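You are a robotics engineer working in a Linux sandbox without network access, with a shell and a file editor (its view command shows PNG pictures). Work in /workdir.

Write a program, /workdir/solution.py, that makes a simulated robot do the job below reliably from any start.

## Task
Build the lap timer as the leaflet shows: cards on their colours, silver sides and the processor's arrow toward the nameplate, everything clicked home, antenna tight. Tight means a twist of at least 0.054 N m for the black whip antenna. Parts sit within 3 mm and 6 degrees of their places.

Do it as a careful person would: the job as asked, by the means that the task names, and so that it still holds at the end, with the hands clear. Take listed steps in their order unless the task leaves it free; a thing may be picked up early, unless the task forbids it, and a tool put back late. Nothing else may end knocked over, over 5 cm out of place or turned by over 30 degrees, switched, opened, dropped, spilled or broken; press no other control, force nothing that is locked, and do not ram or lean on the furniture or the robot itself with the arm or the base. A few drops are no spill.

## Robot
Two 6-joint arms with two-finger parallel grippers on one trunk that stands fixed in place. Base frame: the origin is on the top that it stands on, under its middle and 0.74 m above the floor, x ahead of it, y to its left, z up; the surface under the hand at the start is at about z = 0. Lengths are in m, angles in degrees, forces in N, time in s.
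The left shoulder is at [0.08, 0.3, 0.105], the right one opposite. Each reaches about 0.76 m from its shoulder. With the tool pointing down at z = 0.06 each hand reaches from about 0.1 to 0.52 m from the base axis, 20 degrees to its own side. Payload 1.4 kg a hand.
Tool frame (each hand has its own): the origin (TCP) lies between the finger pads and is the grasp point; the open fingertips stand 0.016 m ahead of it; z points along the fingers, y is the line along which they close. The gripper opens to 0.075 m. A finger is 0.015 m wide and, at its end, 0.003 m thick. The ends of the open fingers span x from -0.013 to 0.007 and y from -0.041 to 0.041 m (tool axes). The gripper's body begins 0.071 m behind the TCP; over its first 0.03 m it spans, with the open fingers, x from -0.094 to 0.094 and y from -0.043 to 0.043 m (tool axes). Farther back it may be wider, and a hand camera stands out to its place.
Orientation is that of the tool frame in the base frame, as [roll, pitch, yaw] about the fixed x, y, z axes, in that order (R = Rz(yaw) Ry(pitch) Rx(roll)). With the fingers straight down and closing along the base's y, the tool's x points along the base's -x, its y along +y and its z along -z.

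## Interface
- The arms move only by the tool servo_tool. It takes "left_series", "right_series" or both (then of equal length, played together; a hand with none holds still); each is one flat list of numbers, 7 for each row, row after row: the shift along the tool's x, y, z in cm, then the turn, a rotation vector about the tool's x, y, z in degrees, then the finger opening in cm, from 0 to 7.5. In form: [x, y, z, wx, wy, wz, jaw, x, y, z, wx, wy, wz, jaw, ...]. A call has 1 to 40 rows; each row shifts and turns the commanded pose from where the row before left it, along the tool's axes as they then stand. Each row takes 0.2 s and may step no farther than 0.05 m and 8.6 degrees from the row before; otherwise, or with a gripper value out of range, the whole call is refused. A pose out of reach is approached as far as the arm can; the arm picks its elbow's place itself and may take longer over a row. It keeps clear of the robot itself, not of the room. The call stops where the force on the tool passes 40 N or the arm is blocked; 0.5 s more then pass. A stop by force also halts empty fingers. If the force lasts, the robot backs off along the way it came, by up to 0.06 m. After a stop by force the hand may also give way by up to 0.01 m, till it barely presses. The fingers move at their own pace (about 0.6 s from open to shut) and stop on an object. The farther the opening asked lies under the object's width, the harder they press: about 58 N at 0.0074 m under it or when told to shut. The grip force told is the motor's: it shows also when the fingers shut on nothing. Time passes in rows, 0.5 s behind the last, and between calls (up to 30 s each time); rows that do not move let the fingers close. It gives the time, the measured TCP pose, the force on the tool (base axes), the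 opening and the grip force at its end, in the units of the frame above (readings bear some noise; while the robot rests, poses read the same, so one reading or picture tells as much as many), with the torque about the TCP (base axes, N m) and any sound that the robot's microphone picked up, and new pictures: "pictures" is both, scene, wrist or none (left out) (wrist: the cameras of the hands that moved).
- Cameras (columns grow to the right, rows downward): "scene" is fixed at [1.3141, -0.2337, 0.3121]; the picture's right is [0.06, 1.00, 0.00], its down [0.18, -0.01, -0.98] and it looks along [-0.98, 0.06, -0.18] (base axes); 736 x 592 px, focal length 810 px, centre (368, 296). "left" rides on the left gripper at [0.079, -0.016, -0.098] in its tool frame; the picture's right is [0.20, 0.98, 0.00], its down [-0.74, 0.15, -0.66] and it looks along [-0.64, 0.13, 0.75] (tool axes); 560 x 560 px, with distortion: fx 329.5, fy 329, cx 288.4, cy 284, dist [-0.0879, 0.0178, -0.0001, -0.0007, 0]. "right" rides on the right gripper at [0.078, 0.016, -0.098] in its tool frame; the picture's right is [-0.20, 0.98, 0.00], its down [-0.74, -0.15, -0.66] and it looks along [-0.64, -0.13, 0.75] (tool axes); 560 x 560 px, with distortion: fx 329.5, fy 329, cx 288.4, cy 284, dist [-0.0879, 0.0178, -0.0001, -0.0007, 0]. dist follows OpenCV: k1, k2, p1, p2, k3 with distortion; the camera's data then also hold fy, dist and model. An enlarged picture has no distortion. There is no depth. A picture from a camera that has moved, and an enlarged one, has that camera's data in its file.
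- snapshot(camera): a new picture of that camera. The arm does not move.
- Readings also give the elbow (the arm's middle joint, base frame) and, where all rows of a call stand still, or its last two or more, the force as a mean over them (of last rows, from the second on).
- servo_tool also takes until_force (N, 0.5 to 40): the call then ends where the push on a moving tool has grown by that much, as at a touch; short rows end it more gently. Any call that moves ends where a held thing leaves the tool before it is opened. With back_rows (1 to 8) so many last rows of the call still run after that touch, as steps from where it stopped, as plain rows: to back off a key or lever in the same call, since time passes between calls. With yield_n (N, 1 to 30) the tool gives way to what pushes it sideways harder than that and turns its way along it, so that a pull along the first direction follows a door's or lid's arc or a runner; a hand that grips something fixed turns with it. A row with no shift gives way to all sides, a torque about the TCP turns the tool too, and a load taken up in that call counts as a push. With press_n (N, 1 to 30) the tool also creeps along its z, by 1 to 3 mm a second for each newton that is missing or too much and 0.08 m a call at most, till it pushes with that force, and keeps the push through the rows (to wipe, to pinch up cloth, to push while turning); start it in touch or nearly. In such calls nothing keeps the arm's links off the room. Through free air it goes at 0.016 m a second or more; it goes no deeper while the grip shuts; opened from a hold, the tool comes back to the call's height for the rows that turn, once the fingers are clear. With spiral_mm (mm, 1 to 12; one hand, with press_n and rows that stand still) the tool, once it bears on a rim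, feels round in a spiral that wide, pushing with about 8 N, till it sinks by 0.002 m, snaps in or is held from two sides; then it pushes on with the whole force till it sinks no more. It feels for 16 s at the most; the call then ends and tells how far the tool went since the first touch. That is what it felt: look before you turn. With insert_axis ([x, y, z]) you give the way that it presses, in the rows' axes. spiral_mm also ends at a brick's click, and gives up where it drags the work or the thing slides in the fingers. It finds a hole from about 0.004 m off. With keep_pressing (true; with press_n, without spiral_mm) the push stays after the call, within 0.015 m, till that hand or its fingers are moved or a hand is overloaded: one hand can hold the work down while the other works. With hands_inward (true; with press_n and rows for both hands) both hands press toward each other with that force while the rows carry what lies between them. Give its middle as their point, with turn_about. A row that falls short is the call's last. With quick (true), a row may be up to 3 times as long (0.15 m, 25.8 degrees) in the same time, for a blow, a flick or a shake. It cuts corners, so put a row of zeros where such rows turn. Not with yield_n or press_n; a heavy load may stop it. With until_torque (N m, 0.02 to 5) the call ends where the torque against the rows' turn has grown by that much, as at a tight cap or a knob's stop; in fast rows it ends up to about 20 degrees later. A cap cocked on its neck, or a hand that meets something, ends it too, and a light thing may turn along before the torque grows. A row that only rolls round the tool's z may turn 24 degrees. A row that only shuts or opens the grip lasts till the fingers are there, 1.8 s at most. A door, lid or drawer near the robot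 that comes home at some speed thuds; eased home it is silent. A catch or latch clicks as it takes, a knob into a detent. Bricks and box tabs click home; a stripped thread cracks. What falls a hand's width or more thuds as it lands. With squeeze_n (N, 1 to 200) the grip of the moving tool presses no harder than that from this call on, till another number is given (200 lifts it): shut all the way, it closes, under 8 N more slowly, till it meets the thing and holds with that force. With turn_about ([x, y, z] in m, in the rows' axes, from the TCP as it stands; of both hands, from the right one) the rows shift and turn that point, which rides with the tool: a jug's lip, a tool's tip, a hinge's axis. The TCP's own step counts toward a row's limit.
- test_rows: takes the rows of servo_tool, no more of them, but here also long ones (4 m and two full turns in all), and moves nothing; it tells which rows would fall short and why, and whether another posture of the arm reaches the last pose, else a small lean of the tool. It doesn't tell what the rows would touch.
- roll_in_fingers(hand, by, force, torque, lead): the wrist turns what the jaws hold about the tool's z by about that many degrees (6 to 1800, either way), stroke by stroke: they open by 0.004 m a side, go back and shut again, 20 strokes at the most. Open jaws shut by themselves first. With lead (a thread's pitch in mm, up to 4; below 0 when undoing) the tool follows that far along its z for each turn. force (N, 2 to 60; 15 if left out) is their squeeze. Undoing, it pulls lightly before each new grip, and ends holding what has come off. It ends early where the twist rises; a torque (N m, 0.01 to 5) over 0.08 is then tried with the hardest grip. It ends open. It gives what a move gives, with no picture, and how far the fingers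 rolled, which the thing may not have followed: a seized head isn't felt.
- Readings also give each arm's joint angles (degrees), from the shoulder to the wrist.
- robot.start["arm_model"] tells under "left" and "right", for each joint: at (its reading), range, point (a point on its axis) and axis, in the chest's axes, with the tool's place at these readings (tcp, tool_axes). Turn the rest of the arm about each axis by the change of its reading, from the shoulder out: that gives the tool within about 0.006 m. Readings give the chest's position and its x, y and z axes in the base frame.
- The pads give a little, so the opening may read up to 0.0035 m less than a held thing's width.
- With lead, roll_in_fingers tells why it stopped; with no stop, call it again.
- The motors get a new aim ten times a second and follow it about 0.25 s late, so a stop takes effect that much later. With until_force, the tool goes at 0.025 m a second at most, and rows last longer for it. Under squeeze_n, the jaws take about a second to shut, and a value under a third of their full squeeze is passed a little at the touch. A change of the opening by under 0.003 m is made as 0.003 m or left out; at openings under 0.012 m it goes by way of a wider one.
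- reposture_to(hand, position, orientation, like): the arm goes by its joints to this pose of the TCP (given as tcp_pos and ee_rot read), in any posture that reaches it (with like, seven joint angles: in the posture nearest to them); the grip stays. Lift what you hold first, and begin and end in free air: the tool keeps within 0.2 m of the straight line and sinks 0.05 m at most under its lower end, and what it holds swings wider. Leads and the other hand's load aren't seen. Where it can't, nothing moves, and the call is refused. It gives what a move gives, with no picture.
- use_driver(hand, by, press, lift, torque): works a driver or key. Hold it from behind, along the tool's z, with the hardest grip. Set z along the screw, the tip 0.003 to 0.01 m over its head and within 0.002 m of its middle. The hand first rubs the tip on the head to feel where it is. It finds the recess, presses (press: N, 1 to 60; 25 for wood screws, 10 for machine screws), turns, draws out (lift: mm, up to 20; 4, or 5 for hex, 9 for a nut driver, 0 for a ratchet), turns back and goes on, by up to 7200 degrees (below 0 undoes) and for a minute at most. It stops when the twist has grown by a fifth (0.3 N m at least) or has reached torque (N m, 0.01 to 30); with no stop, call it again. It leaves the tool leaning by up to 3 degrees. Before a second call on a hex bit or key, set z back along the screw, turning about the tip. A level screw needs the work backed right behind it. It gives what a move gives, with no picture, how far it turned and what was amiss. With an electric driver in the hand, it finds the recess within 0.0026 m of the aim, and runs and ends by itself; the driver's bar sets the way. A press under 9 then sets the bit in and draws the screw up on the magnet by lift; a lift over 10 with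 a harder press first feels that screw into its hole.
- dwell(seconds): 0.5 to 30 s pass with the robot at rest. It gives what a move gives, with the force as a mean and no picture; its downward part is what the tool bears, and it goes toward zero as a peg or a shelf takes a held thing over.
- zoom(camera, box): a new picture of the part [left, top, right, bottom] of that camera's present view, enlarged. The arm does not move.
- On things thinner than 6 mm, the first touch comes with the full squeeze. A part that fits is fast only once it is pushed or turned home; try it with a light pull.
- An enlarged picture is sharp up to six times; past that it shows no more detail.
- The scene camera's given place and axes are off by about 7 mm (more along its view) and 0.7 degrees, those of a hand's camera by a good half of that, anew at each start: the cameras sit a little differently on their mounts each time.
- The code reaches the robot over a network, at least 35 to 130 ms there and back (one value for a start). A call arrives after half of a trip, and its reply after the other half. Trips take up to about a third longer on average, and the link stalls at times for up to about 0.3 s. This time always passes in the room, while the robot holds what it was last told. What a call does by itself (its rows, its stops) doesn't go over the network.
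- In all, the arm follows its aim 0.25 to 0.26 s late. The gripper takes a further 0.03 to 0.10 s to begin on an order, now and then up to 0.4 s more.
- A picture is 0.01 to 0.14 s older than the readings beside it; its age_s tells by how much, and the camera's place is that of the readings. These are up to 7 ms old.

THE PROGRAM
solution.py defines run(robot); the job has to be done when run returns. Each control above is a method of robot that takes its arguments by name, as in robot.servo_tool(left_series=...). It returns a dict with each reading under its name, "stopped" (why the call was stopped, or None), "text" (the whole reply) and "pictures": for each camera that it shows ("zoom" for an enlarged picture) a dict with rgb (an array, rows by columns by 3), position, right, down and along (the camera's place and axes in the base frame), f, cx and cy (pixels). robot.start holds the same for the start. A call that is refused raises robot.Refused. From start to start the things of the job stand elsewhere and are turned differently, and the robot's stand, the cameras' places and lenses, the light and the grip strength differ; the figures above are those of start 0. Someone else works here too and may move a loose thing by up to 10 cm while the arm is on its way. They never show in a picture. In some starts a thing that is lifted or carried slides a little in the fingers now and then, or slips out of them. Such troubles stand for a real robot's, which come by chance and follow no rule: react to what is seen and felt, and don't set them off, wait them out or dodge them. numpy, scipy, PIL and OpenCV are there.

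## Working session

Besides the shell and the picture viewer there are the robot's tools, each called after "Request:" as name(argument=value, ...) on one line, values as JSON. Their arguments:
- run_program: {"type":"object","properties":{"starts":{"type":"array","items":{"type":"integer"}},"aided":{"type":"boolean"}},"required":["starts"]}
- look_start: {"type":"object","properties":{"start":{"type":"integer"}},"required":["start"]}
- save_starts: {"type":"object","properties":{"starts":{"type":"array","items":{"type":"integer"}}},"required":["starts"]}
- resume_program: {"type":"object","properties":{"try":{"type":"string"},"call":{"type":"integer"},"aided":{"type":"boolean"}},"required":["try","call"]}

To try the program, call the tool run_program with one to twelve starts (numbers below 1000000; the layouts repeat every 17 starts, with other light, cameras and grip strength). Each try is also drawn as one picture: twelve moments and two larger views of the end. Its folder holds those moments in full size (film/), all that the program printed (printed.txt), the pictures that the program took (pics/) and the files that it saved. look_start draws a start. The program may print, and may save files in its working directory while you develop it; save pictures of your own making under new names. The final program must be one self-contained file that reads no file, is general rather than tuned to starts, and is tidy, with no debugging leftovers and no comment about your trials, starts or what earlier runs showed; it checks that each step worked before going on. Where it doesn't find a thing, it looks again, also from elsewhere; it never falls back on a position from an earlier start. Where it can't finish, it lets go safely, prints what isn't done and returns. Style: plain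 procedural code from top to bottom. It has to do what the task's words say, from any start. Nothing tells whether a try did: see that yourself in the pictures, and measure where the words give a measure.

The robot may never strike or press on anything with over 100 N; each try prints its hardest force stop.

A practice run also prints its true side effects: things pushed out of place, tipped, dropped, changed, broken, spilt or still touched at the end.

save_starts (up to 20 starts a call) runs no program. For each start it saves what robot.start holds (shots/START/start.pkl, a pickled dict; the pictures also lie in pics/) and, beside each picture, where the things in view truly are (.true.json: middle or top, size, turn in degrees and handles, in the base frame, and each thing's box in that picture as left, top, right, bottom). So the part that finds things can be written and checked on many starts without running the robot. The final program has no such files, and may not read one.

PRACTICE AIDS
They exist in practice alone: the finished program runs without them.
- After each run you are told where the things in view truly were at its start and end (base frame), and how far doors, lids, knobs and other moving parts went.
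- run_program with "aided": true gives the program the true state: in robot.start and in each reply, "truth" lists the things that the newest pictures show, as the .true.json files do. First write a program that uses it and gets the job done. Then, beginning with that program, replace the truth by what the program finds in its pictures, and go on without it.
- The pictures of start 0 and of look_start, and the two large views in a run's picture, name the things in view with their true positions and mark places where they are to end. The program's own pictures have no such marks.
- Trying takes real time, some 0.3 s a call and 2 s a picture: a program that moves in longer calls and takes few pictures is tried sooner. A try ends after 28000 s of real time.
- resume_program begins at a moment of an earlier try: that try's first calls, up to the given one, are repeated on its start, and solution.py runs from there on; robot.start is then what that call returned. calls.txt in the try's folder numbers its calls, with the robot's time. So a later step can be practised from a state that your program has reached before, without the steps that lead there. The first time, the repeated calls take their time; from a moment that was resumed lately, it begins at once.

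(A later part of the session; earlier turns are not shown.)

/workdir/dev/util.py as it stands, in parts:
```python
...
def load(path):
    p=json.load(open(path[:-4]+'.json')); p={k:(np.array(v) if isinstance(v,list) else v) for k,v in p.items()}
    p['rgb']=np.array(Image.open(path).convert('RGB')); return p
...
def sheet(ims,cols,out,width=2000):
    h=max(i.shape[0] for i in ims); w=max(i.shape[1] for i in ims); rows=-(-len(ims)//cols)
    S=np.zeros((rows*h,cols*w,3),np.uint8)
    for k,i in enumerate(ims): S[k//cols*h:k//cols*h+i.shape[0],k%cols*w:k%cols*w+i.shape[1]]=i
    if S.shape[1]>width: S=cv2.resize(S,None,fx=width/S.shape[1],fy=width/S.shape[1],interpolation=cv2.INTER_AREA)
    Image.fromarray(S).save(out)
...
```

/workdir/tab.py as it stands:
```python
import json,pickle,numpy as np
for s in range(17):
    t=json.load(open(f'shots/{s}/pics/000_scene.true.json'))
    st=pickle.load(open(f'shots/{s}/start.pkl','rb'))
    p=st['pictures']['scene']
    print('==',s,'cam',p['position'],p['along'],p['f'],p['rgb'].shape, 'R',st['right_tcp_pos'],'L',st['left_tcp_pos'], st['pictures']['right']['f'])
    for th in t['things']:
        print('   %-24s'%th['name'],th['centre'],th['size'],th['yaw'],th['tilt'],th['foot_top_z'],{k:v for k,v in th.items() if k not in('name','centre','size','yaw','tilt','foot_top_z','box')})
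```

```bash
cd /workdir; cat dev/models.py; cat solution.py; cat dev/util.py
```

```text
from vis import *
CAM0=pose((0.0785,0.0162,-0.0988),Rot.from_rotvec([-29.5,-36.23,96.84],degrees=True).as_matrix())
def mark(centre,size,z,paint): return block(centre,size,(z-0.02,z+0.03),paint)
SLOTS={'red':(-70,19),'blue':(-24,19),'yellow':(-24,-19),'green':(-70,-19)}
BASE=[block((0,0),(210,100),(0,15.6),'grey',1.9),
      solid([(-23+sx*(71.5-c),sy*(40.5-c),z) for sx in(-1,1) for sy in (-1,1) for c,z in ((0,15.6),(0,19.85),(2.5,23))],'dark'),
      decal([(18.9,-31),(33.3,-31),(26.1,-37.1)],23,'white'),block((26,0),(13.2,50),(23,29.8),'black'),
      cone((81.1,24.1),(3.3,3.3),(15.6,24.5),'yellow'),solid([(81.1+5.75*np.sin(a),24.1+5.75*np.cos(a),z) for a in rad(np.arange(6)*60) for z in (15.6,18.2)],'yellow'),
      block((81.1,-26.05),(18.4,11),(15.6,26),'black')]
BASE+=[mark((26.1+s*16.3,0),(0.64,59.6),23,'white') for s in(-1,1)]+[mark((26.1,s*29.8),(32.6,0.64),23,'white') for s in (-1,1)]
for c,(x,y) in SLOTS.items(): BASE+=[mark((x,y-1.55),(38.1,25.15),23,c),block((x,y),(29.6,9.6),(23,29.8),'black')]
def card(c): return [block((0,0),(27.85,8),(30.2,36),c,0.5),block((0,1.9),(27.75,4),(6.3,31),c,0.3),block((0,-2.05),(25.9,3.9),(6.3,28.9),'silver'),block((0,0),(24,4),(0,6.3),'black')]
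def shifted(solids,p): return [solid(s['points']*1000+p,s['paint']) for s in solids]
RACK=[block((0,0),(200,40),(0,6),'dark',1.2)]+[block((x,0),(31,10.6),(6,12.6),'black') for x in (-75,-25,25,75)]
PROC=[block((0,0),(29.8,56),(5.9,10.1),'purple',0.2),block((0,6),(30,35.7),(10.1,20),'black'),decal([(-8.2,-15),(8.2,-15),(0,-26.4)],10.1,'white'),block((0,0),(8,44),(0,5.9),'black')]
COVER=[block((0,0),(54.7,13.3),(52.5,70),'teal',1.9)]+[block((0,s*44),(150,0.85),(0,4.1),'dark') for s in (-1,1)]+[block((s*74.6,0),(0.85,88.8),(0,4.1),'dark') for s in (-1,1)]
STICK=[block((0,0),(17.5,8.8),(11.5,45),'orange',1.15),block((0,0),(12,4.5),(0,11.5),'silver')]
ANT=[cone((0,0),(8.05,8.05),(0,20.3),'black'),cone((0,0),(5.56,3.9),(20.3,106),'black')]
TRAY=[block((0,0),(200,66),(0,6.1),'dark',1.2),block((-5,0),(19.5,12.2),(6.1,18),'black'),block((58,0),(13.6,51.5),(6.1,12.9),'black')]
def fingers(gap,paint='black'):
    L=[(16,-5.1,5.3,0.3,3),(6.2,-12.8,5.75,-0.1,4.5),(-12,-28.7,6.35,0.6,7.3),(-25,-40,6.35,1.2,13),(-45,-94,6.35,3,27)]
    return [solid([(x,s*(gap*500+y),z) for z,x0,x1,i,t in (a,b) for x,y in ((x0,i),(x0,i+2),(x1,i),(x1,t))],paint) for s in (-1,1) for a,b in zip(L[:-1],L[1:])]
class Eye(Arm):
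    cam=CAM0
    def shot(s,pts=None,pad=12):
        if pts is None: box=[0,0,560,560]
        else:
            c=app(inv(s.T@s.cam),pts); x=c[:,:2]/c[:,2:]; r2=(x*x).sum(1)[:,None]; u=np.clip(x*(1-0.0879*r2+0.0178*r2*r2)*329.3+(288.4,284),0,560)
            h=min(max(np.ptp(u,axis=0).max()/2+pad,47),280); m=np.clip((u.min(0)+u.max(0))/2,h,560-h); box=[int(a) for a in (*(m-h),*(m+h))]
        v=prepare(s.robot.zoom(camera=s.h,box=box)['pictures']['zoom']); v['cam']=s.T@s.cam; return v
    def hand(s): return (s.T,fingers(s.r[s.h+'_finger_gap'],None))
    def calibrate(s):
        v=s.shot(app(s.T,[(0,-0.055,0.02),(0,0.055,0.02),(0,-0.055,-0.02),(0,0.055,-0.02)])); S=fingers(s.r[s.h+'_finger_gap']); S=S[:2]+S[4:6]
        oth=[(s.T,[dict(x,paint=None) for x in fingers(s.r[s.h+'_finger_gap'])[2:4]+fingers(s.r[s.h+'_finger_gap'])[6:]])]
        T,q,C=fit([v],slide(v,s.T,S,span=36),S,np.array([.004,.004,.004,.3,.3,.3]),prior=s.T,reaches=(16,8,4,3))
        print('handeye',q,(inv(s.T)@T)[:3,3]*1000,deg(rv(inv(s.T)@T))); s.cam=inv(T)@s.T@s.cam
    def see(s,T,S,others=(),span=48,sig=(.01,.01,.006,2,2,4),tag=None,pts=None,pad=14,pivot=(0,0,0)):
        v=s.shot(app(T,np.vstack([x['points'] for x in S])) if pts is None else pts,pad); others=[s.hand(),*others]
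        U,q,C=fit([v],slide(v,T,S,others,span) if span else T,S,np.array(sig),others,prior=T,reaches=(20,10,5,3) if span else (10,5,3),pivot=pivot)
        D=inv(T)@U; print('  see',tag,'q %.2f'%q,'moved',(D[:3,3]*1000).round(1),deg(rv(D)).round(1),'sd',(np.sqrt(np.diag(C))*[1e3,1e3,1e3,57,57,57]).round(2))
        if tag: s.n=getattr(s,'n',0)+1; cv2.imwrite(f'v{s.n:03d}_{tag}.jpg',draw(v,U,S,others)[...,::-1])
        s.v=v
        return U
def tpose(t,z=None): return pose((*t['centre'][:2],t['foot_top_z'][0] if z is None else z))@rot('z',t['yaw'])
def see2(a,T,S,others=(),span=0.012,sig=(.01,.01,.006,2,2,4),tag=None,pivot=(0,0,0),quiet=False):
    P=app(T,np.vstack([x['points'] for x in S])); d=np.linalg.norm(P.mean(0)-(a.T@a.cam)[:3,3])
    v=a.shot(P,4+span/d*329); others=[a.hand(),*others]; px=int(span/d*v['f'])
    U,q,C=fit([v],slide(v,T,S,others,px) if px>20 else T,S,np.array(sig),others,prior=T,reaches=(20,10,5,3),pivot=pivot)
    D=inv(T)@U
    if not quiet: print('  see',tag,'q %.2f'%q,'moved',(D[:3,3]*1000).round(1),deg(rv(D)).round(1))
    if tag: a.n=getattr(a,'n',0)+1; cv2.imwrite(f'v{a.n:03d}_{tag}.jpg',draw(v,U,S,others)[...,::-1])
    return U
def brief(a,tag):
    r=a.r;h=a.h
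    print(tag,r['time_s'],r[h+'_tcp_pos'],r[h+'_ee_rot'],'F',r[h+'_contact_force'],'M',r[h+'_wrist_torque'],'gap',r[h+'_finger_gap'],r[h+'_finger_force'],r['stopped'] or '',
          {k:v for k,v in r.items() if not k.startswith(('left','right','chest','text','time','pic','stopped','truth'))} or '')
def best_flip(a,C,Gs,D=None):
    def m(T):
        q=ik(T,a.h); return -1e3 if q is None else min((q-LO).min(),(HI-q).min())
    return max(Gs,key=lambda G:min(m(C@G),m(D@G) if D is not None else 1e3))
def pick(a,C,S,G,jaw,pivot,tag,lift=0.04):
    a.jaw=jaw
    back=lambda d: C@G@pose((0,0,-d))
    a.go(back(0.04)); C=see2(a,C,S,tag=tag,pivot=pivot,span=0.015)
    a.line(back(0.02)); C=see2(a,C,S,tag=tag,pivot=pivot,span=0.005)
    a.line(back(0)); C=see2(a,C,S,tag=tag,pivot=pivot,span=0.002,sig=(.003,.003,.003,1,1,2))
    a.line(back(0)); 
    a.grip(0); brief(a,'grip')
    H=inv(a.T)@C
    a.line(pose((0,0,0.015))@a.T,step=0.005); a.line(pose((0,0,lift))@a.T); brief(a,'up')
    H=inv(a.T)@see2(a,a.T@H,S,tag='held',pivot=pivot,span=0.003,sig=(.003,.003,.003,2,2,2))
    print('H',(inv(G@H))[:3,3]*1000,deg(rv(G@H)))
    return H
def aim(a,B,S,H,M,tag,hs=(0.04,0.008,0.003)):
    for i,h in enumerate(hs):
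        (a.line if i else a.go)(pose((0,0,h))@B@S@inv(H)); B=see2(a,B,BASE,tag=tag,others=[(a.T@H,M)],span=0.012 if i==0 else 0.003)
    return B
def rel(a,B,S,H,M,tag,pivot):
    C=see2(a,a.T@H,M,tag=tag,pivot=pivot,sig=(.003,.003,.003,2,2,2),span=0.003,others=[(B,BASE)],quiet=True)
    B2=see2(a,B,BASE,others=[(C,M)],span=0.003,quiet=True)
    D=inv(B2@S)@C; print(tag,'rel',(D[:3,3]*1000).round(1),deg(rv(D)).round(1))
STILL=[[0,0,0,0,0,0,0]]
import sys; sys.path.insert(0,'/workdir/dev')
from models import *
import pickle
def run(robot):
    a=Eye(robot); a.calibrate(); a.jaw=0; out=[]
    near=ik(down((0.26,-0.3,0.18),0,14)); far=ik(down((0.36,-0.3,0.27),0,33))
    for q,pans in ((near,(-25,15,50,80)),(far,(70,40,10,-25))):
        for p in pans:
            a.go(fk(np.r_[p,q[1:]]),fix=0)
            v=robot.zoom(camera='right',box=[0,0,560,560])['pictures']['zoom']; out.append(dict(v,T=a.T,camT=a.T@a.cam))
    pickle.dump((out,truth(robot.start)),open('survey.pkl','wb'))
import json, glob, os, numpy as np, cv2
from PIL import Image
def load(path):
    p=json.load(open(path[:-4]+'.json')); p={k:(np.array(v) if isinstance(v,list) else v) for k,v in p.items()}
    p['rgb']=np.array(Image.open(path).convert('RGB')); return p
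def zooms(run): return [load(f) for f in sorted(glob.glob(f'/workdir/runs/{run}*/pics/*zoom.png'))]
def sheet(ims,cols,out,width=2000):
    h=max(i.shape[0] for i in ims); w=max(i.shape[1] for i in ims); rows=-(-len(ims)//cols)
    S=np.zeros((rows*h,cols*w,3),np.uint8)
    for k,i in enumerate(ims): S[k//cols*h:k//cols*h+i.shape[0],k%cols*w:k%cols*w+i.shape[1]]=i
    if S.shape[1]>width: S=cv2.resize(S,None,fx=width/S.shape[1],fy=width/S.shape[1],interpolation=cv2.INTER_AREA)
    Image.fromarray(S).save(out)
def undist(p):
    if 'dist' not in p: return p
    K=np.array([[p['f'],0,p['cx']],[0,p['fy'],p['cy']],[0,0,1]]); N=K.copy(); N[1,1]=p['f']
    q=dict(p,rgb=cv2.undistort(p['rgb'],K,np.array(p['dist']),None,N)); del q['dist']; return q
```

```bash
cd /workdir; python3 tab.py | head -150; cat shots/0/pics/000_scene.true.json | head -c 3000
```

```text
== 0 cam [ 1.3141 -0.2337  0.3121] [-0.9823  0.0637 -0.1761] 809.9 (592, 736, 3) R [0.398, -0.2969, 0.1177] L [0.3964, 0.2964, 0.1099] 329.5
   timer base               [0.485, -0.108, 0.015] [0.21, 0.1, 0.03] 91.0 0 [0.0, 0.03] {}
   red receiver card        [0.234, -0.11, 0.025] [0.028, 0.008, 0.036] -2.0 0 [0.007, 0.043] {}
   blue receiver card       [0.334, -0.113, 0.025] [0.028, 0.008, 0.036] -2.0 0 [0.007, 0.043] {}
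   green receiver card      [0.284, -0.111, 0.025] [0.028, 0.008, 0.036] -2.0 0 [0.007, 0.043] {}
   yellow receiver card     [0.184, -0.108, 0.025] [0.028, 0.008, 0.036] -2.0 0 [0.007, 0.043] {}
   purple processor board   [0.33, -0.183, 0.01] [0.03, 0.056, 0.02] -152.0 0 [0.0, 0.02] {}
   clear cover              [0.678, -0.165, 0.035] [0.15, 0.088, 0.07] 176.0 0 [0.0, 0.07] {}
   orange log stick         [0.269, -0.028, 0.03] [0.018, 0.009, 0.045] 6.0 0 [0.007, 0.052] {}
   black whip antenna       [0.207, -0.035, 0.059] [0.016, 0.016, 0.106] 96.0 0 [0.006, 0.112] {}
   leaflet                  [0.461, 0.162, 0.133] [0.42, 0.193, 0.265] 6.0 0 [0.0, 0.265] {}
   receiver stand           [0.259, -0.11, 0.007] [0.2, 0.04, 0.013] -2.0 0 [0.0, 0.013] {}
   small parts stand        [0.274, -0.027, 0.009] [0.2, 0.066, 0.018] 6.0 0 [0.0, 0.018] {}
== 1 cam [ 1.5652 -0.7698  0.5379] [-0.8363  0.4455 -0.3196] 813.3 (592, 736, 3) R [0.396, -0.2965, 0.1195] L [0.3969, 0.2971, 0.112] 329.5
   timer base               [0.567, -0.139, 0.015] [0.21, 0.1, 0.03] 69.0 0 [0.0, 0.03] {}
   red receiver card        [0.216, -0.172, 0.025] [0.028, 0.008, 0.036] 11.0 0 [0.007, 0.043] {}
   blue receiver card       [0.314, -0.154, 0.025] [0.028, 0.008, 0.036] 11.0 0 [0.007, 0.043] {}
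   green receiver card      [0.265, -0.163, 0.025] [0.028, 0.008, 0.036] 11.0 0 [0.007, 0.043] {}
   yellow receiver card     [0.167, -0.181, 0.025] [0.028, 0.008, 0.036] 11.0 0 [0.007, 0.043] {}
   purple processor board   [0.355, -0.043, 0.014] [0.03, 0.056, 0.02] -40.0 49 [-0.004, 0.032] {}
   clear cover              [0.808, -0.15, 0.035] [0.15, 0.088, 0.07] -23.0 0 [0.0, 0.07] {}
   orange log stick         [0.26, 0.0, 0.03] [0.018, 0.009, 0.045] -1.0 0 [0.007, 0.052] {}
   black whip antenna       [0.197, 0.001, 0.059] [0.016, 0.016, 0.106] 89.0 0 [0.006, 0.112] {}
   leaflet                  [0.51, 0.166, 0.133] [0.42, 0.193, 0.265] 1.0 0 [0.0, 0.265] {}
   receiver stand           [0.24, -0.167, 0.007] [0.2, 0.04, 0.013] 11.0 0 [0.0, 0.013] {}
   small parts stand        [0.265, 0.0, 0.009] [0.2, 0.066, 0.018] -1.0 0 [0.0, 0.018] {}
== 2 cam [ 1.203  -0.4284  0.4839] [-0.8408  0.3343 -0.4257] 717.9 (592, 736, 3) R [0.3972, -0.2967, 0.1183] L [0.3043, 0.298, 0.1342] 329.5
   timer base               [0.556, -0.188, 0.015] [0.21, 0.1, 0.03] -95.0 0 [0.0, 0.03] {}
   red receiver card        [0.22, -0.141, 0.025] [0.028, 0.008, 0.036] -38.0 0 [0.007, 0.043] {}
   blue receiver card       [0.298, -0.203, 0.025] [0.028, 0.008, 0.036] -38.0 0 [0.007, 0.043] {}
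   green receiver card      [0.259, -0.172, 0.025] [0.028, 0.008, 0.036] -38.0 0 [0.007, 0.043] {}
   yellow receiver card     [0.18, -0.11, 0.025] [0.028, 0.008, 0.036] -38.0 0 [0.007, 0.043] {}
   purple processor board   [0.131, 0.009, 0.01] [0.03, 0.056, 0.02] -78.0 0 [0.0, 0.02] {}
   clear cover              [0.771, 0.002, 0.035] [0.15, 0.088, 0.07] -179.0 0 [0.0, 0.07] {}
   orange log stick         [0.309, 0.014, 0.03] [0.018, 0.009, 0.045] -4.0 0 [0.007, 0.052] {}
   black whip antenna       [0.246, 0.019, 0.059] [0.016, 0.016, 0.106] 87.0 0 [0.006, 0.112] {}
   leaflet                  [0.407, 0.19, 0.133] [0.42, 0.193, 0.265] 12.0 0 [0.0, 0.265] {}
   receiver stand           [0.239, -0.156, 0.007] [0.2, 0.04, 0.013] -38.0 0 [0.0, 0.013] {}
   small parts stand        [0.314, 0.014, 0.009] [0.2, 0.066, 0.018] -4.0 0 [0.0, 0.018] {}
== 3 cam [-1.0903  1.5732  0.6805] [ 0.598  -0.7663 -0.2348] 813.3 (592, 736, 3) R [0.3955, -0.2975, 0.1206] L [0.3948, 0.2964, 0.1128] 329.5
   timer base               [0.277, -0.2, 0.015] [0.21, 0.1, 0.03] -179.0 0 [0.0, 0.03] {}
   red receiver card        [0.149, 0.066, 0.025] [0.028, 0.008, 0.036] -65.0 0 [0.007, 0.043] {}
   blue receiver card       [0.192, -0.025, 0.025] [0.028, 0.008, 0.036] -65.0 0 [0.007, 0.043] {}
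   green receiver card      [0.17, 0.02, 0.025] [0.028, 0.008, 0.036] -65.0 0 [0.007, 0.043] {}
   yellow receiver card     [0.128, 0.111, 0.025] [0.028, 0.008, 0.036] -65.0 0 [0.007, 0.043] {}
   purple processor board   [0.396, -0.082, 0.01] [0.03, 0.056, 0.02] -161.0 0 [0.0, 0.02] {}
   clear cover              [0.196, -0.448, 0.035] [0.15, 0.088, 0.07] -84.0 0 [0.0, 0.07] {}
   orange log stick         [0.319, 0.134, 0.03] [0.018, 0.009, 0.045] -86.0 0 [0.007, 0.052] {}
   black whip antenna       [0.314, 0.197, 0.059] [0.016, 0.016, 0.106] 4.0 0 [0.006, 0.112] {}
   small parts stand        [0.319, 0.129, 0.009] [0.2, 0.066, 0.018] -86.0 0 [0.0, 0.018] {}
   leaflet                  [0.552, -0.126, 0.133] [0.42, 0.193, 0.265] -85.0 0 [0.0, 0.265] {}
   receiver stand           [0.16, 0.043, 0.007] [0.2, 0.04, 0.013] -65.0 0 [0.0, 0.013] {}
   wire reel                [0.63, -0.62, 0.013] [0.056, 0.055, 0.026] -10.0 0 [0.0, 0.026] {}
== 4 cam [ 1.2515 -0.6021  0.5111] [-0.7898  0.4442 -0.423 ] 768.4 (592, 736, 3) R [0.3961, -0.2963, 0.1195] L [0.2926, 0.3745, 0.1281] 329.5
   timer base               [0.552, -0.232, 0.015] [0.21, 0.1, 0.03] -110.0 0 [0.0, 0.03] {}
   red receiver card        [0.275, -0.204, 0.025] [0.028, 0.008, 0.036] 2.0 0 [0.007, 0.043] {}
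   blue receiver card       [0.375, -0.201, 0.025] [0.028, 0.008, 0.036] 2.0 0 [0.007, 0.043] {}
   green receiver card      [0.325, -0.202, 0.025] [0.028, 0.008, 0.036] 2.0 0 [0.007, 0.043] {}
   yellow receiver card     [0.225, -0.205, 0.025] [0.028, 0.008, 0.036] 2.0 0 [0.007, 0.043] {}
   purple processor board   [0.506, -0.057, 0.01] [0.03, 0.056, 0.02] 84.0 0 [0.0, 0.02] {}
   clear cover              [0.774, -0.128, 0.035] [0.15, 0.088, 0.07] -49.0 0 [0.0, 0.07] {}
   orange log stick         [0.33, -0.011, 0.03] [0.018, 0.009, 0.045] -12.0 0 [0.007, 0.052] {}
   black whip antenna       [0.268, 0.003, 0.059] [0.016, 0.016, 0.106] 78.0 0 [0.006, 0.112] {}
   receiver stand           [0.3, -0.203, 0.007] [0.2, 0.04, 0.013] 2.0 0 [0.0, 0.013] {}
   hex driver               [0.126, 0.48, 0.009] [0.172, 0.017, 0.017] -179.0 0 [0.0, 0.017] {}
   hex driver               [0.126, 0.52, 0.009] [0.172, 0.017, 0.017] 180.0 0 [0.0, 0.017] {}
   hex driver               [0.126, 0.56, 0.009] [0.172, 0.017, 0.017] 180.0 0 [0.0, 0.017] {}
   leaflet                  [0.53, 0.229, 0.133] [0.42, 0.193, 0.265] -2.0 0 [0.0, 0.265] {}
   small parts stand        [0.334, -0.012, 0.009] [0.2, 0.066, 0.018] -12.0 0 [0.0, 0.018] {}
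== 5 cam [ 1.2094 -0.6359  0.4159] [-0.8006  0.5266 -0.286 ] 694.1 (592, 736, 3) R [0.398, -0.2968, 0.1161] L [0.3053, 0.2965, 0.1311] 329.5
   timer base               [0.475, -0.076, 0.015] [0.21, 0.1, 0.03] 76.0 0 [0.0, 0.03] {}
   red receiver card        [0.221, -0.184, 0.025] [0.028, 0.008, 0.036] 13.0 0 [0.007, 0.043] {}
   blue receiver card       [0.319, -0.161, 0.025] [0.028, 0.008, 0.036] 13.0 0 [0.007, 0.043] {}
   green receiver card      [0.27, -0.172, 0.025] [0.028, 0.008, 0.036] 13.0 0 [0.007, 0.043] {}
   yellow receiver card     [0.173, -0.196, 0.025] [0.028, 0.008, 0.036] 13.0 0 [0.007, 0.043] {}
   purple processor board   [0.292, 0.028, 0.013] [0.03, 0.056, 0.02] 138.0 10 [-0.002, 0.029] {}
   clear cover              [0.74, -0.047, 0.035] [0.15, 0.088, 0.07] -135.0 0 [0.0, 0.07] {}
   orange log stick         [0.21, 0.002, 0.03] [0.018, 0.009, 0.045] -19.0 0 [0.007, 0.052] {}
   black whip antenna       [0.151, 0.022, 0.059] [0.016, 0.016, 0.106] 71.0 0 [0.006, 0.112] {}
   receiver stand           [0.246, -0.178, 0.007] [0.2, 0.04, 0.013] 13.0 0 [0.0, 0.013] {}
   hex driver               [0.126, 0.48, 0.009] [0.172, 0.017, 0.017] -179.0 0 [0.0, 0.017] {}
   hex driver               [0.126, 0.52, 0.009] [0.172, 0.017, 0.017] 180.0 0 [0.0, 0.017] {}
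   leaflet                  [0.618, 0.217, 0.133] [0.42, 0.193, 0.265] -12.0 0 [0.0, 0.265] {}
   hex driver               [0.126, 0.56, 0.009] [0.172, 0.017, 0.017] 180.0 0 [0.0, 0.017] {}
   small parts stand        [0.215, 0.001, 0.009] [0.2, 0.066, 0.018] -19.0 0 [0.0, 0.018] {}
== 6 cam [ 1.2615 -0.3559  0.3731] [-0.8923  0.3659 -0.2645] 721.5 (592, 736, 3) R [0.3974, -0.2965, 0.1185] L [0.2899, 0.3755, 0.1473] 329.5
   timer base               [0.451, -0.111, 0.015] [0.21, 0.1, 0.03] -47.0 0 [0.0, 0.03] {}
   red receiver card        [0.183, -0.078, 0.025] [0.028, 0.008, 0.036] -18.0 0 [0.007, 0.043] {}
   blue receiver card       [0.278, -0.109, 0.025] [0.028, 0.008, 0.036] -18.0 0 [0.007, 0.043] {}
   green receiver card      [0.23, -0.093, 0.025] [0.028, 0.008, 0.036] -18.0 0 [0.007, 0.043] {}
   yellow receiver card     [0.135, -0.062, 0.025] [0.028, 0.008, 0.036] -18.0 0 [0.007, 0.043] {}
   purple processor board   [0.218, 0.195, 0.01] [0.03, 0.056, 0.02] 99.0 0 [0.0, 0.02] {}
   clear cover              [0.759, 0.055, 0.035] [0.15, 0.088, 0.07] 175.0 0 [0.0, 0.07] {}
   orange log stick         [0.188, 0.028, 0.03] [0.018, 0.009, 0.045] -6.0 0 [0.007, 0.052] {}
   black whip antenna       [0.126, 0.035, 0.059] [0.016, 0.016, 0.106] 84.0 0 [0.006, 0.112] {}
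   leaflet                  [0.545, 0.274, 0.133] [0.42, 0.193, 0.265] 10.0 0 [0.0, 0.265] {}
   receiver stand           [0.206, -0.086, 0.007] [0.2, 0.04, 0.013] -18.0 0 [0.0, 0.013] {}
   small parts stand        [0.193, 0.028, 0.009] [0.2, 0.066, 0.018] -6.0 0 [0.0, 0.018] {}
== 7 cam [ 1.3004 -0.3738  0.3563] [-0.9217  0.2576 -0.29  ] 735.3 (592, 736, 3) R [0.3987, -0.2963, 0.1168] L [0.3973, 0.2962, 0.1093] 329.5
   timer base               [0.745, -0.085, 0.015] [0.21, 0.1, 0.03] 45.0 0 [0.0, 0.03] {}
   red receiver card        [0.271, -0.148, 0.025] [0.028, 0.008, 0.036] -14.0 0 [0.007, 0.043] {}
   blue receiver card       [0.368, -0.172, 0.025] [0.028, 0.008, 0.036] -14.0 0 [0.007, 0.043] {}
   green receiver card      [0.319, -0.16, 0.025] [0.028, 0.008, 0.036] -14.0 0 [0.007, 0.043] {}
   yellow receiver card     [0.222, -0.136, 0.025] [0.028, 0.008, 0.036] -14.0 0 [0.007, 0.043] {}
   purple processor board   [0.114, 0.076, 0.01] [0.03, 0.056, 0.02] 76.0 0 [0.0, 0.02] {}
   clear cover              [0.496, -0.211, 0.035] [0.15, 0.088, 0.07] -129.0 0 [0.0, 0.07] {}
   orange log stick         [0.295, -0.025, 0.03] [0.018, 0.009, 0.045] 12.0 0 [0.007, 0.052] {}
   black whip antenna       [0.233, -0.039, 0.059] [0.016, 0.016, 0.106] 102.0 0 [0.006, 0.112] {}
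   leaflet                  [0.507, 0.192, 0.133] [0.42, 0.193, 0.265] 9.0 0 [0.0, 0.265] {}
   receiver stand           [0.295, -0.154, 0.007] [0.2, 0.04, 0.013] -14.0 0 [0.0, 0.013] {}
   small parts stand        [0.3, -0.024, 0.009] [0.2, 0.066, 0.018] 12.0 0 [0.0, 0.018] {}
== 8 cam [ 1.3197 -0.2834  0.4314] [-0.9321  0.2065 -0.2975] 730.3 (592, 736, 3) R [0.3975, -0.2966, 0.1181] L [0.2933, 0.3751, 0.1161] 329.5
   timer base               [0.494, 0.046, 0.015] [0.21, 0.1, 0.03] -5.0 0 [0.0, 0.03] {}
   red receiver card        [0.256, -0.198, 0.025] [0.028, 0.008, 0.036] 27.0 0 [0.007, 0.043] {}
   blue receiver card       [0.345, -0.152, 0.025] [0.028, 0.008, 0.036] 27.0 0 [0.007, 0.043] {}
   green receiver card      [0.301, -0.175, 0.025] [0.028, 0.008, 0.036] 27.0 0 [0.007, 0.043] {}
   yellow receiver card     [0.212, -0.222, 0.025] [0.028, 0.008, 0.036] 27.0 0 [0.007, 0.043] {}
   purple processor board   [0.442, -0.124, 0.01] [0.03, 0.056, 0.02] 20.0 0 [0.0, 0.02] {}
   clear cover              [0.534, -0.133, 0.035] [0.15, 0.088, 0.07] 83.0 0 [0.0, 0.07] {}
   orange log stick         [0.252, -0.022, 0.03] [0.018, 0.009, 0.045] 4.0 0 [0.007, 0.052] {}
   black whip antenna       [0.19, -0.026, 0.059] [0.016, 0.016, 0.106] 94.0 0 [0.006, 0.112] {}
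   receiver stand           [0.278, -0.187, 0.007] [0.2, 0.04, 0.013] 27.0 0 [0.0, 0.013] {}
   hex driver               [0.126, 0.48, 0.009] [0.172, 0.017, 0.017] -179.0 0 [0.0, 0.017] {}
   hex driver               [0.126, 0.52, 0.009] [0.172, 0.017, 0.017] 180.0 0 [0.0, 0.017] {}
   leaflet                  [0.576, 0.24, 0.133] [0.42, 0.193, 0.265] 1.0 0 [0.0, 0.265] {}
   small parts stand        [0.257, -0.021, 0.009] [0.2, 0.066, 0.018] 4.0 0 [0.0, 0.018] {}
== 9 cam [ 1.6042 -0.5603  0.4144] [-0.8998  0.3825 -0.2096] 813.3 (592, 736, 3) R [0.3972, -0.2968, 0.1184] L [0.2914, 0.3758, 0.1309] 329.5
   timer base               [0.506, -0.045, 0.015] [0.21, 0.1, 0.03] 180.0 0 [0.0, 0.03] {}
   red receiver card        [0.211, -0.153, 0.025] [0.028, 0.008, 0.036] 18.0 0 [0.007, 0.043] {}
   blue receiver card       [0.306, -0.122, 0.025] [0.028, 0.008, 0.036] 18.0 0 [0.007, 0.043] {}
   green receiver card      [0.258, -0.137, 0.025] [0.028, 0.008, 0.036] 18.0 0 [0.007, 0.043] {}
   yellow receiver card     [0.163, -0.169, 0.025] [0.028, 0.008, 0.036] 18.0 0 [0.007, 0.043] {}
   purple processor board   [0.365, 0.079, 0.01] [0.03, 0.056, 0.02] 0.0 0 [0.0, 0.02] {}
   clear cover              [0.768, 0.018, 0.035] [0.15, 0.088, 0.07] -99.0 0 [0.0, 0.07] {}
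   orange log stick         [0.181, 0.017, 0.03] [0.018, 0.009, 0.045] -6.0 0 [0.007, 0.052] {}
   black whip antenna       [0.118, 0.023, 0.059] [0.016, 0.016, 0.106] 84.0 0 [0.006, 0.112] {}
   receiver stand           [0.235, -0.145, 0.007] [0.2, 0.04, 0.013] 18.0 0 [0.0, 0.013] {}
   leaflet                  [0.549, 0.289, 0.133] [0.42, 0.193, 0.265] 6.0 0 [0.0, 0.265] {}
   small parts stand        [0.186, 0.016, 0.009] [0.2, 0.066, 0.018] -6.0 0 [0.0, 0.018] {}
== 10 cam [ 1.2255 -0.331   0.5235] [-0.8276  0.3187 -0.4621] 643.1 (592, 736, 3) R [0.3965, -0.2962, 0.1195] L [0.2924, 0.3764, 0.1197] 329.5
   timer base               [0.467, 0.031, 0.015] [0.21, 0.1, 0.03] 10.0 0 [0.0, 0.03] {}
   red receiver card        [0.301, -0.133, 0.025] [0.028, 0.008, 0.036] 30.0 0 [0.007, 0.043] {}
   blue receiver card       [0.388, -0.083, 0.025] [0.028, 0.008, 0.036] 30.0 0 [0.007, 0.043] {}
   green receiver card      [0.344, -0.108, 0.025] [0.028, 0.008, 0.036] 30.0 0 [0.007, 0.043] {}
   yellow receiver card     [0.258, -0.158, 0.025] [0.028, 0.008, 0.036] 30.0 0 [0.007, 0.043] {}
   purple processor board   [0.482, -0.122, 0.01] [0.03, 0.056, 0.02] -83.0 0 [0.0, 0.02] {}
   clear cover              [0.695, -0.113, 0.035] [0.15, 0.088, 0.07] -50.0 0 [0.0, 0.07] {}
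   orange log stick         [0.203, 0.082, 0.03] [0.018, 0.009, 0.045] 36.0 0 [0.007, 0.052] {}
   black whip antenna       [0.152, 0.045, 0.059] [0.016, 0.016, 0.106] 126.0 0 [0.006, 0.112] {}
   receiver stand           [0.323, -0.12, 0.007] [0.2, 0.04, 0.013] 30.0 0 [0.0, 0.013] {}
{"time_s": 0.0, "things": [{"name": "timer base", "centre": [0.485, -0.108, 0.015], "size": [0.21, 0.1, 0.03], "yaw": 91.0, "tilt": 0, "foot_top_z": [0.0, 0.03], "box": [330, 411, 532, 463]}, {"name": "red receiver card", "centre": [0.234, -0.11, 0.025], "size": [0.028, 0.008, 0.036], "yaw": -2.0, "tilt": 0, "foot_top_z": [0.007, 0.043], "box": [397, 350, 405, 376]}, {"name": "blue receiver card", "centre": [0.334, -0.113, 0.025], "size": [0.028, 0.008, 0.036], "yaw": -2.0, "tilt": 0, "foot_top_z": [0.007, 0.043], "box": [403, 369, 411, 398]}, {"name": "green receiver card", "centre": [0.284, -0.111, 0.025], "size": [0.028, 0.008, 0.036], "yaw": -2.0, "tilt": 0, "foot_top_z": [0.007, 0.043], "box": [400, 359, 408, 386]}, {"name": "yellow receiver card", "centre": [0.184, -0.108, 0.025], "size": [0.028, 0.008, 0.036], "yaw": -2.0, "tilt": 0, "foot_top_z": [0.007, 0.043], "box": [395, 342, 402, 366]}, {"name": "purple processor board", "centre": [0.33, -0.183, 0.01], "size": [0.03, 0.056, 0.02], "yaw": -152.0, "tilt": 0, "foot_top_z": [0.0, 0.02], "box": [328, 385, 377, 407]}, {"name": "clear cover", "centre": [0.678, -0.165, 0.035], "size": [0.15, 0.088, 0.07], "yaw": 176.0, "tilt": 0, "foot_top_z": [0.0, 0.07], "box": [336, 438, 452, 572]}, {"name": "orange log stick", "centre": [0.269, -0.028, 0.03], "size": [0.018, 0.009, 0.045], "yaw": 6.0, "tilt": 0, "foot_top_z": [0.007, 0.052], "box": [459, 349, 469, 377]}, {"name": "black whip antenna", "centre": [0.207, -0.035, 0.059], "size": [0.016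, 0.016, 0.106], "yaw": 96.0, "tilt": 0, "foot_top_z": [0.006, 0.112], "box": [445, 299, 457, 373]}, {"name": "leaflet", "centre": [0.461, 0.162, 0.133], "size": [0.42, 0.193, 0.265], "yaw": 6.0, "tilt": 0, "foot_top_z": [0.0, 0.265], "box": [515, 190, 736, 517]}, {"name": "receiver stand", "centre": [0.259, -0.11, 0.007], "size": [0.2, 0.04, 0.013], "yaw": -2.0, "tilt": 0, "foot_top_z": [0.0, 0.013], "box": [384, 361, 425, 410]}, {"name": "small parts stand", "centre": [0.274, -0.027, 0.009], "size": [0.2, 0.066, 0.018], "yaw": 6.0, "tilt": 0, "foot_top_z": [0.0, 0.018], "box": [424, 365, 513, 413]}]}
```

```bash
cd /workdir; python3 - <<'E'
import pickle,sys
sys.path.insert(0,'dev')
from util import *
out,t=pickle.load(open('runs/020_start17/survey.pkl','rb'))
print(out[0]['rgb'].shape,out[0]['f'],out[0]['cx'],out[0]['cy'],out[0].keys())
sheet([o['rgb'] for o in out],4,'pics/s17.png',1600)
E
```

```text
(560, 560, 3) 296.1 287.9 284.0 dict_keys(['position', 'right', 'down', 'along', 'f', 'cx', 'cy', 'age_s', 'rgb', 'T', 'camT'])
```

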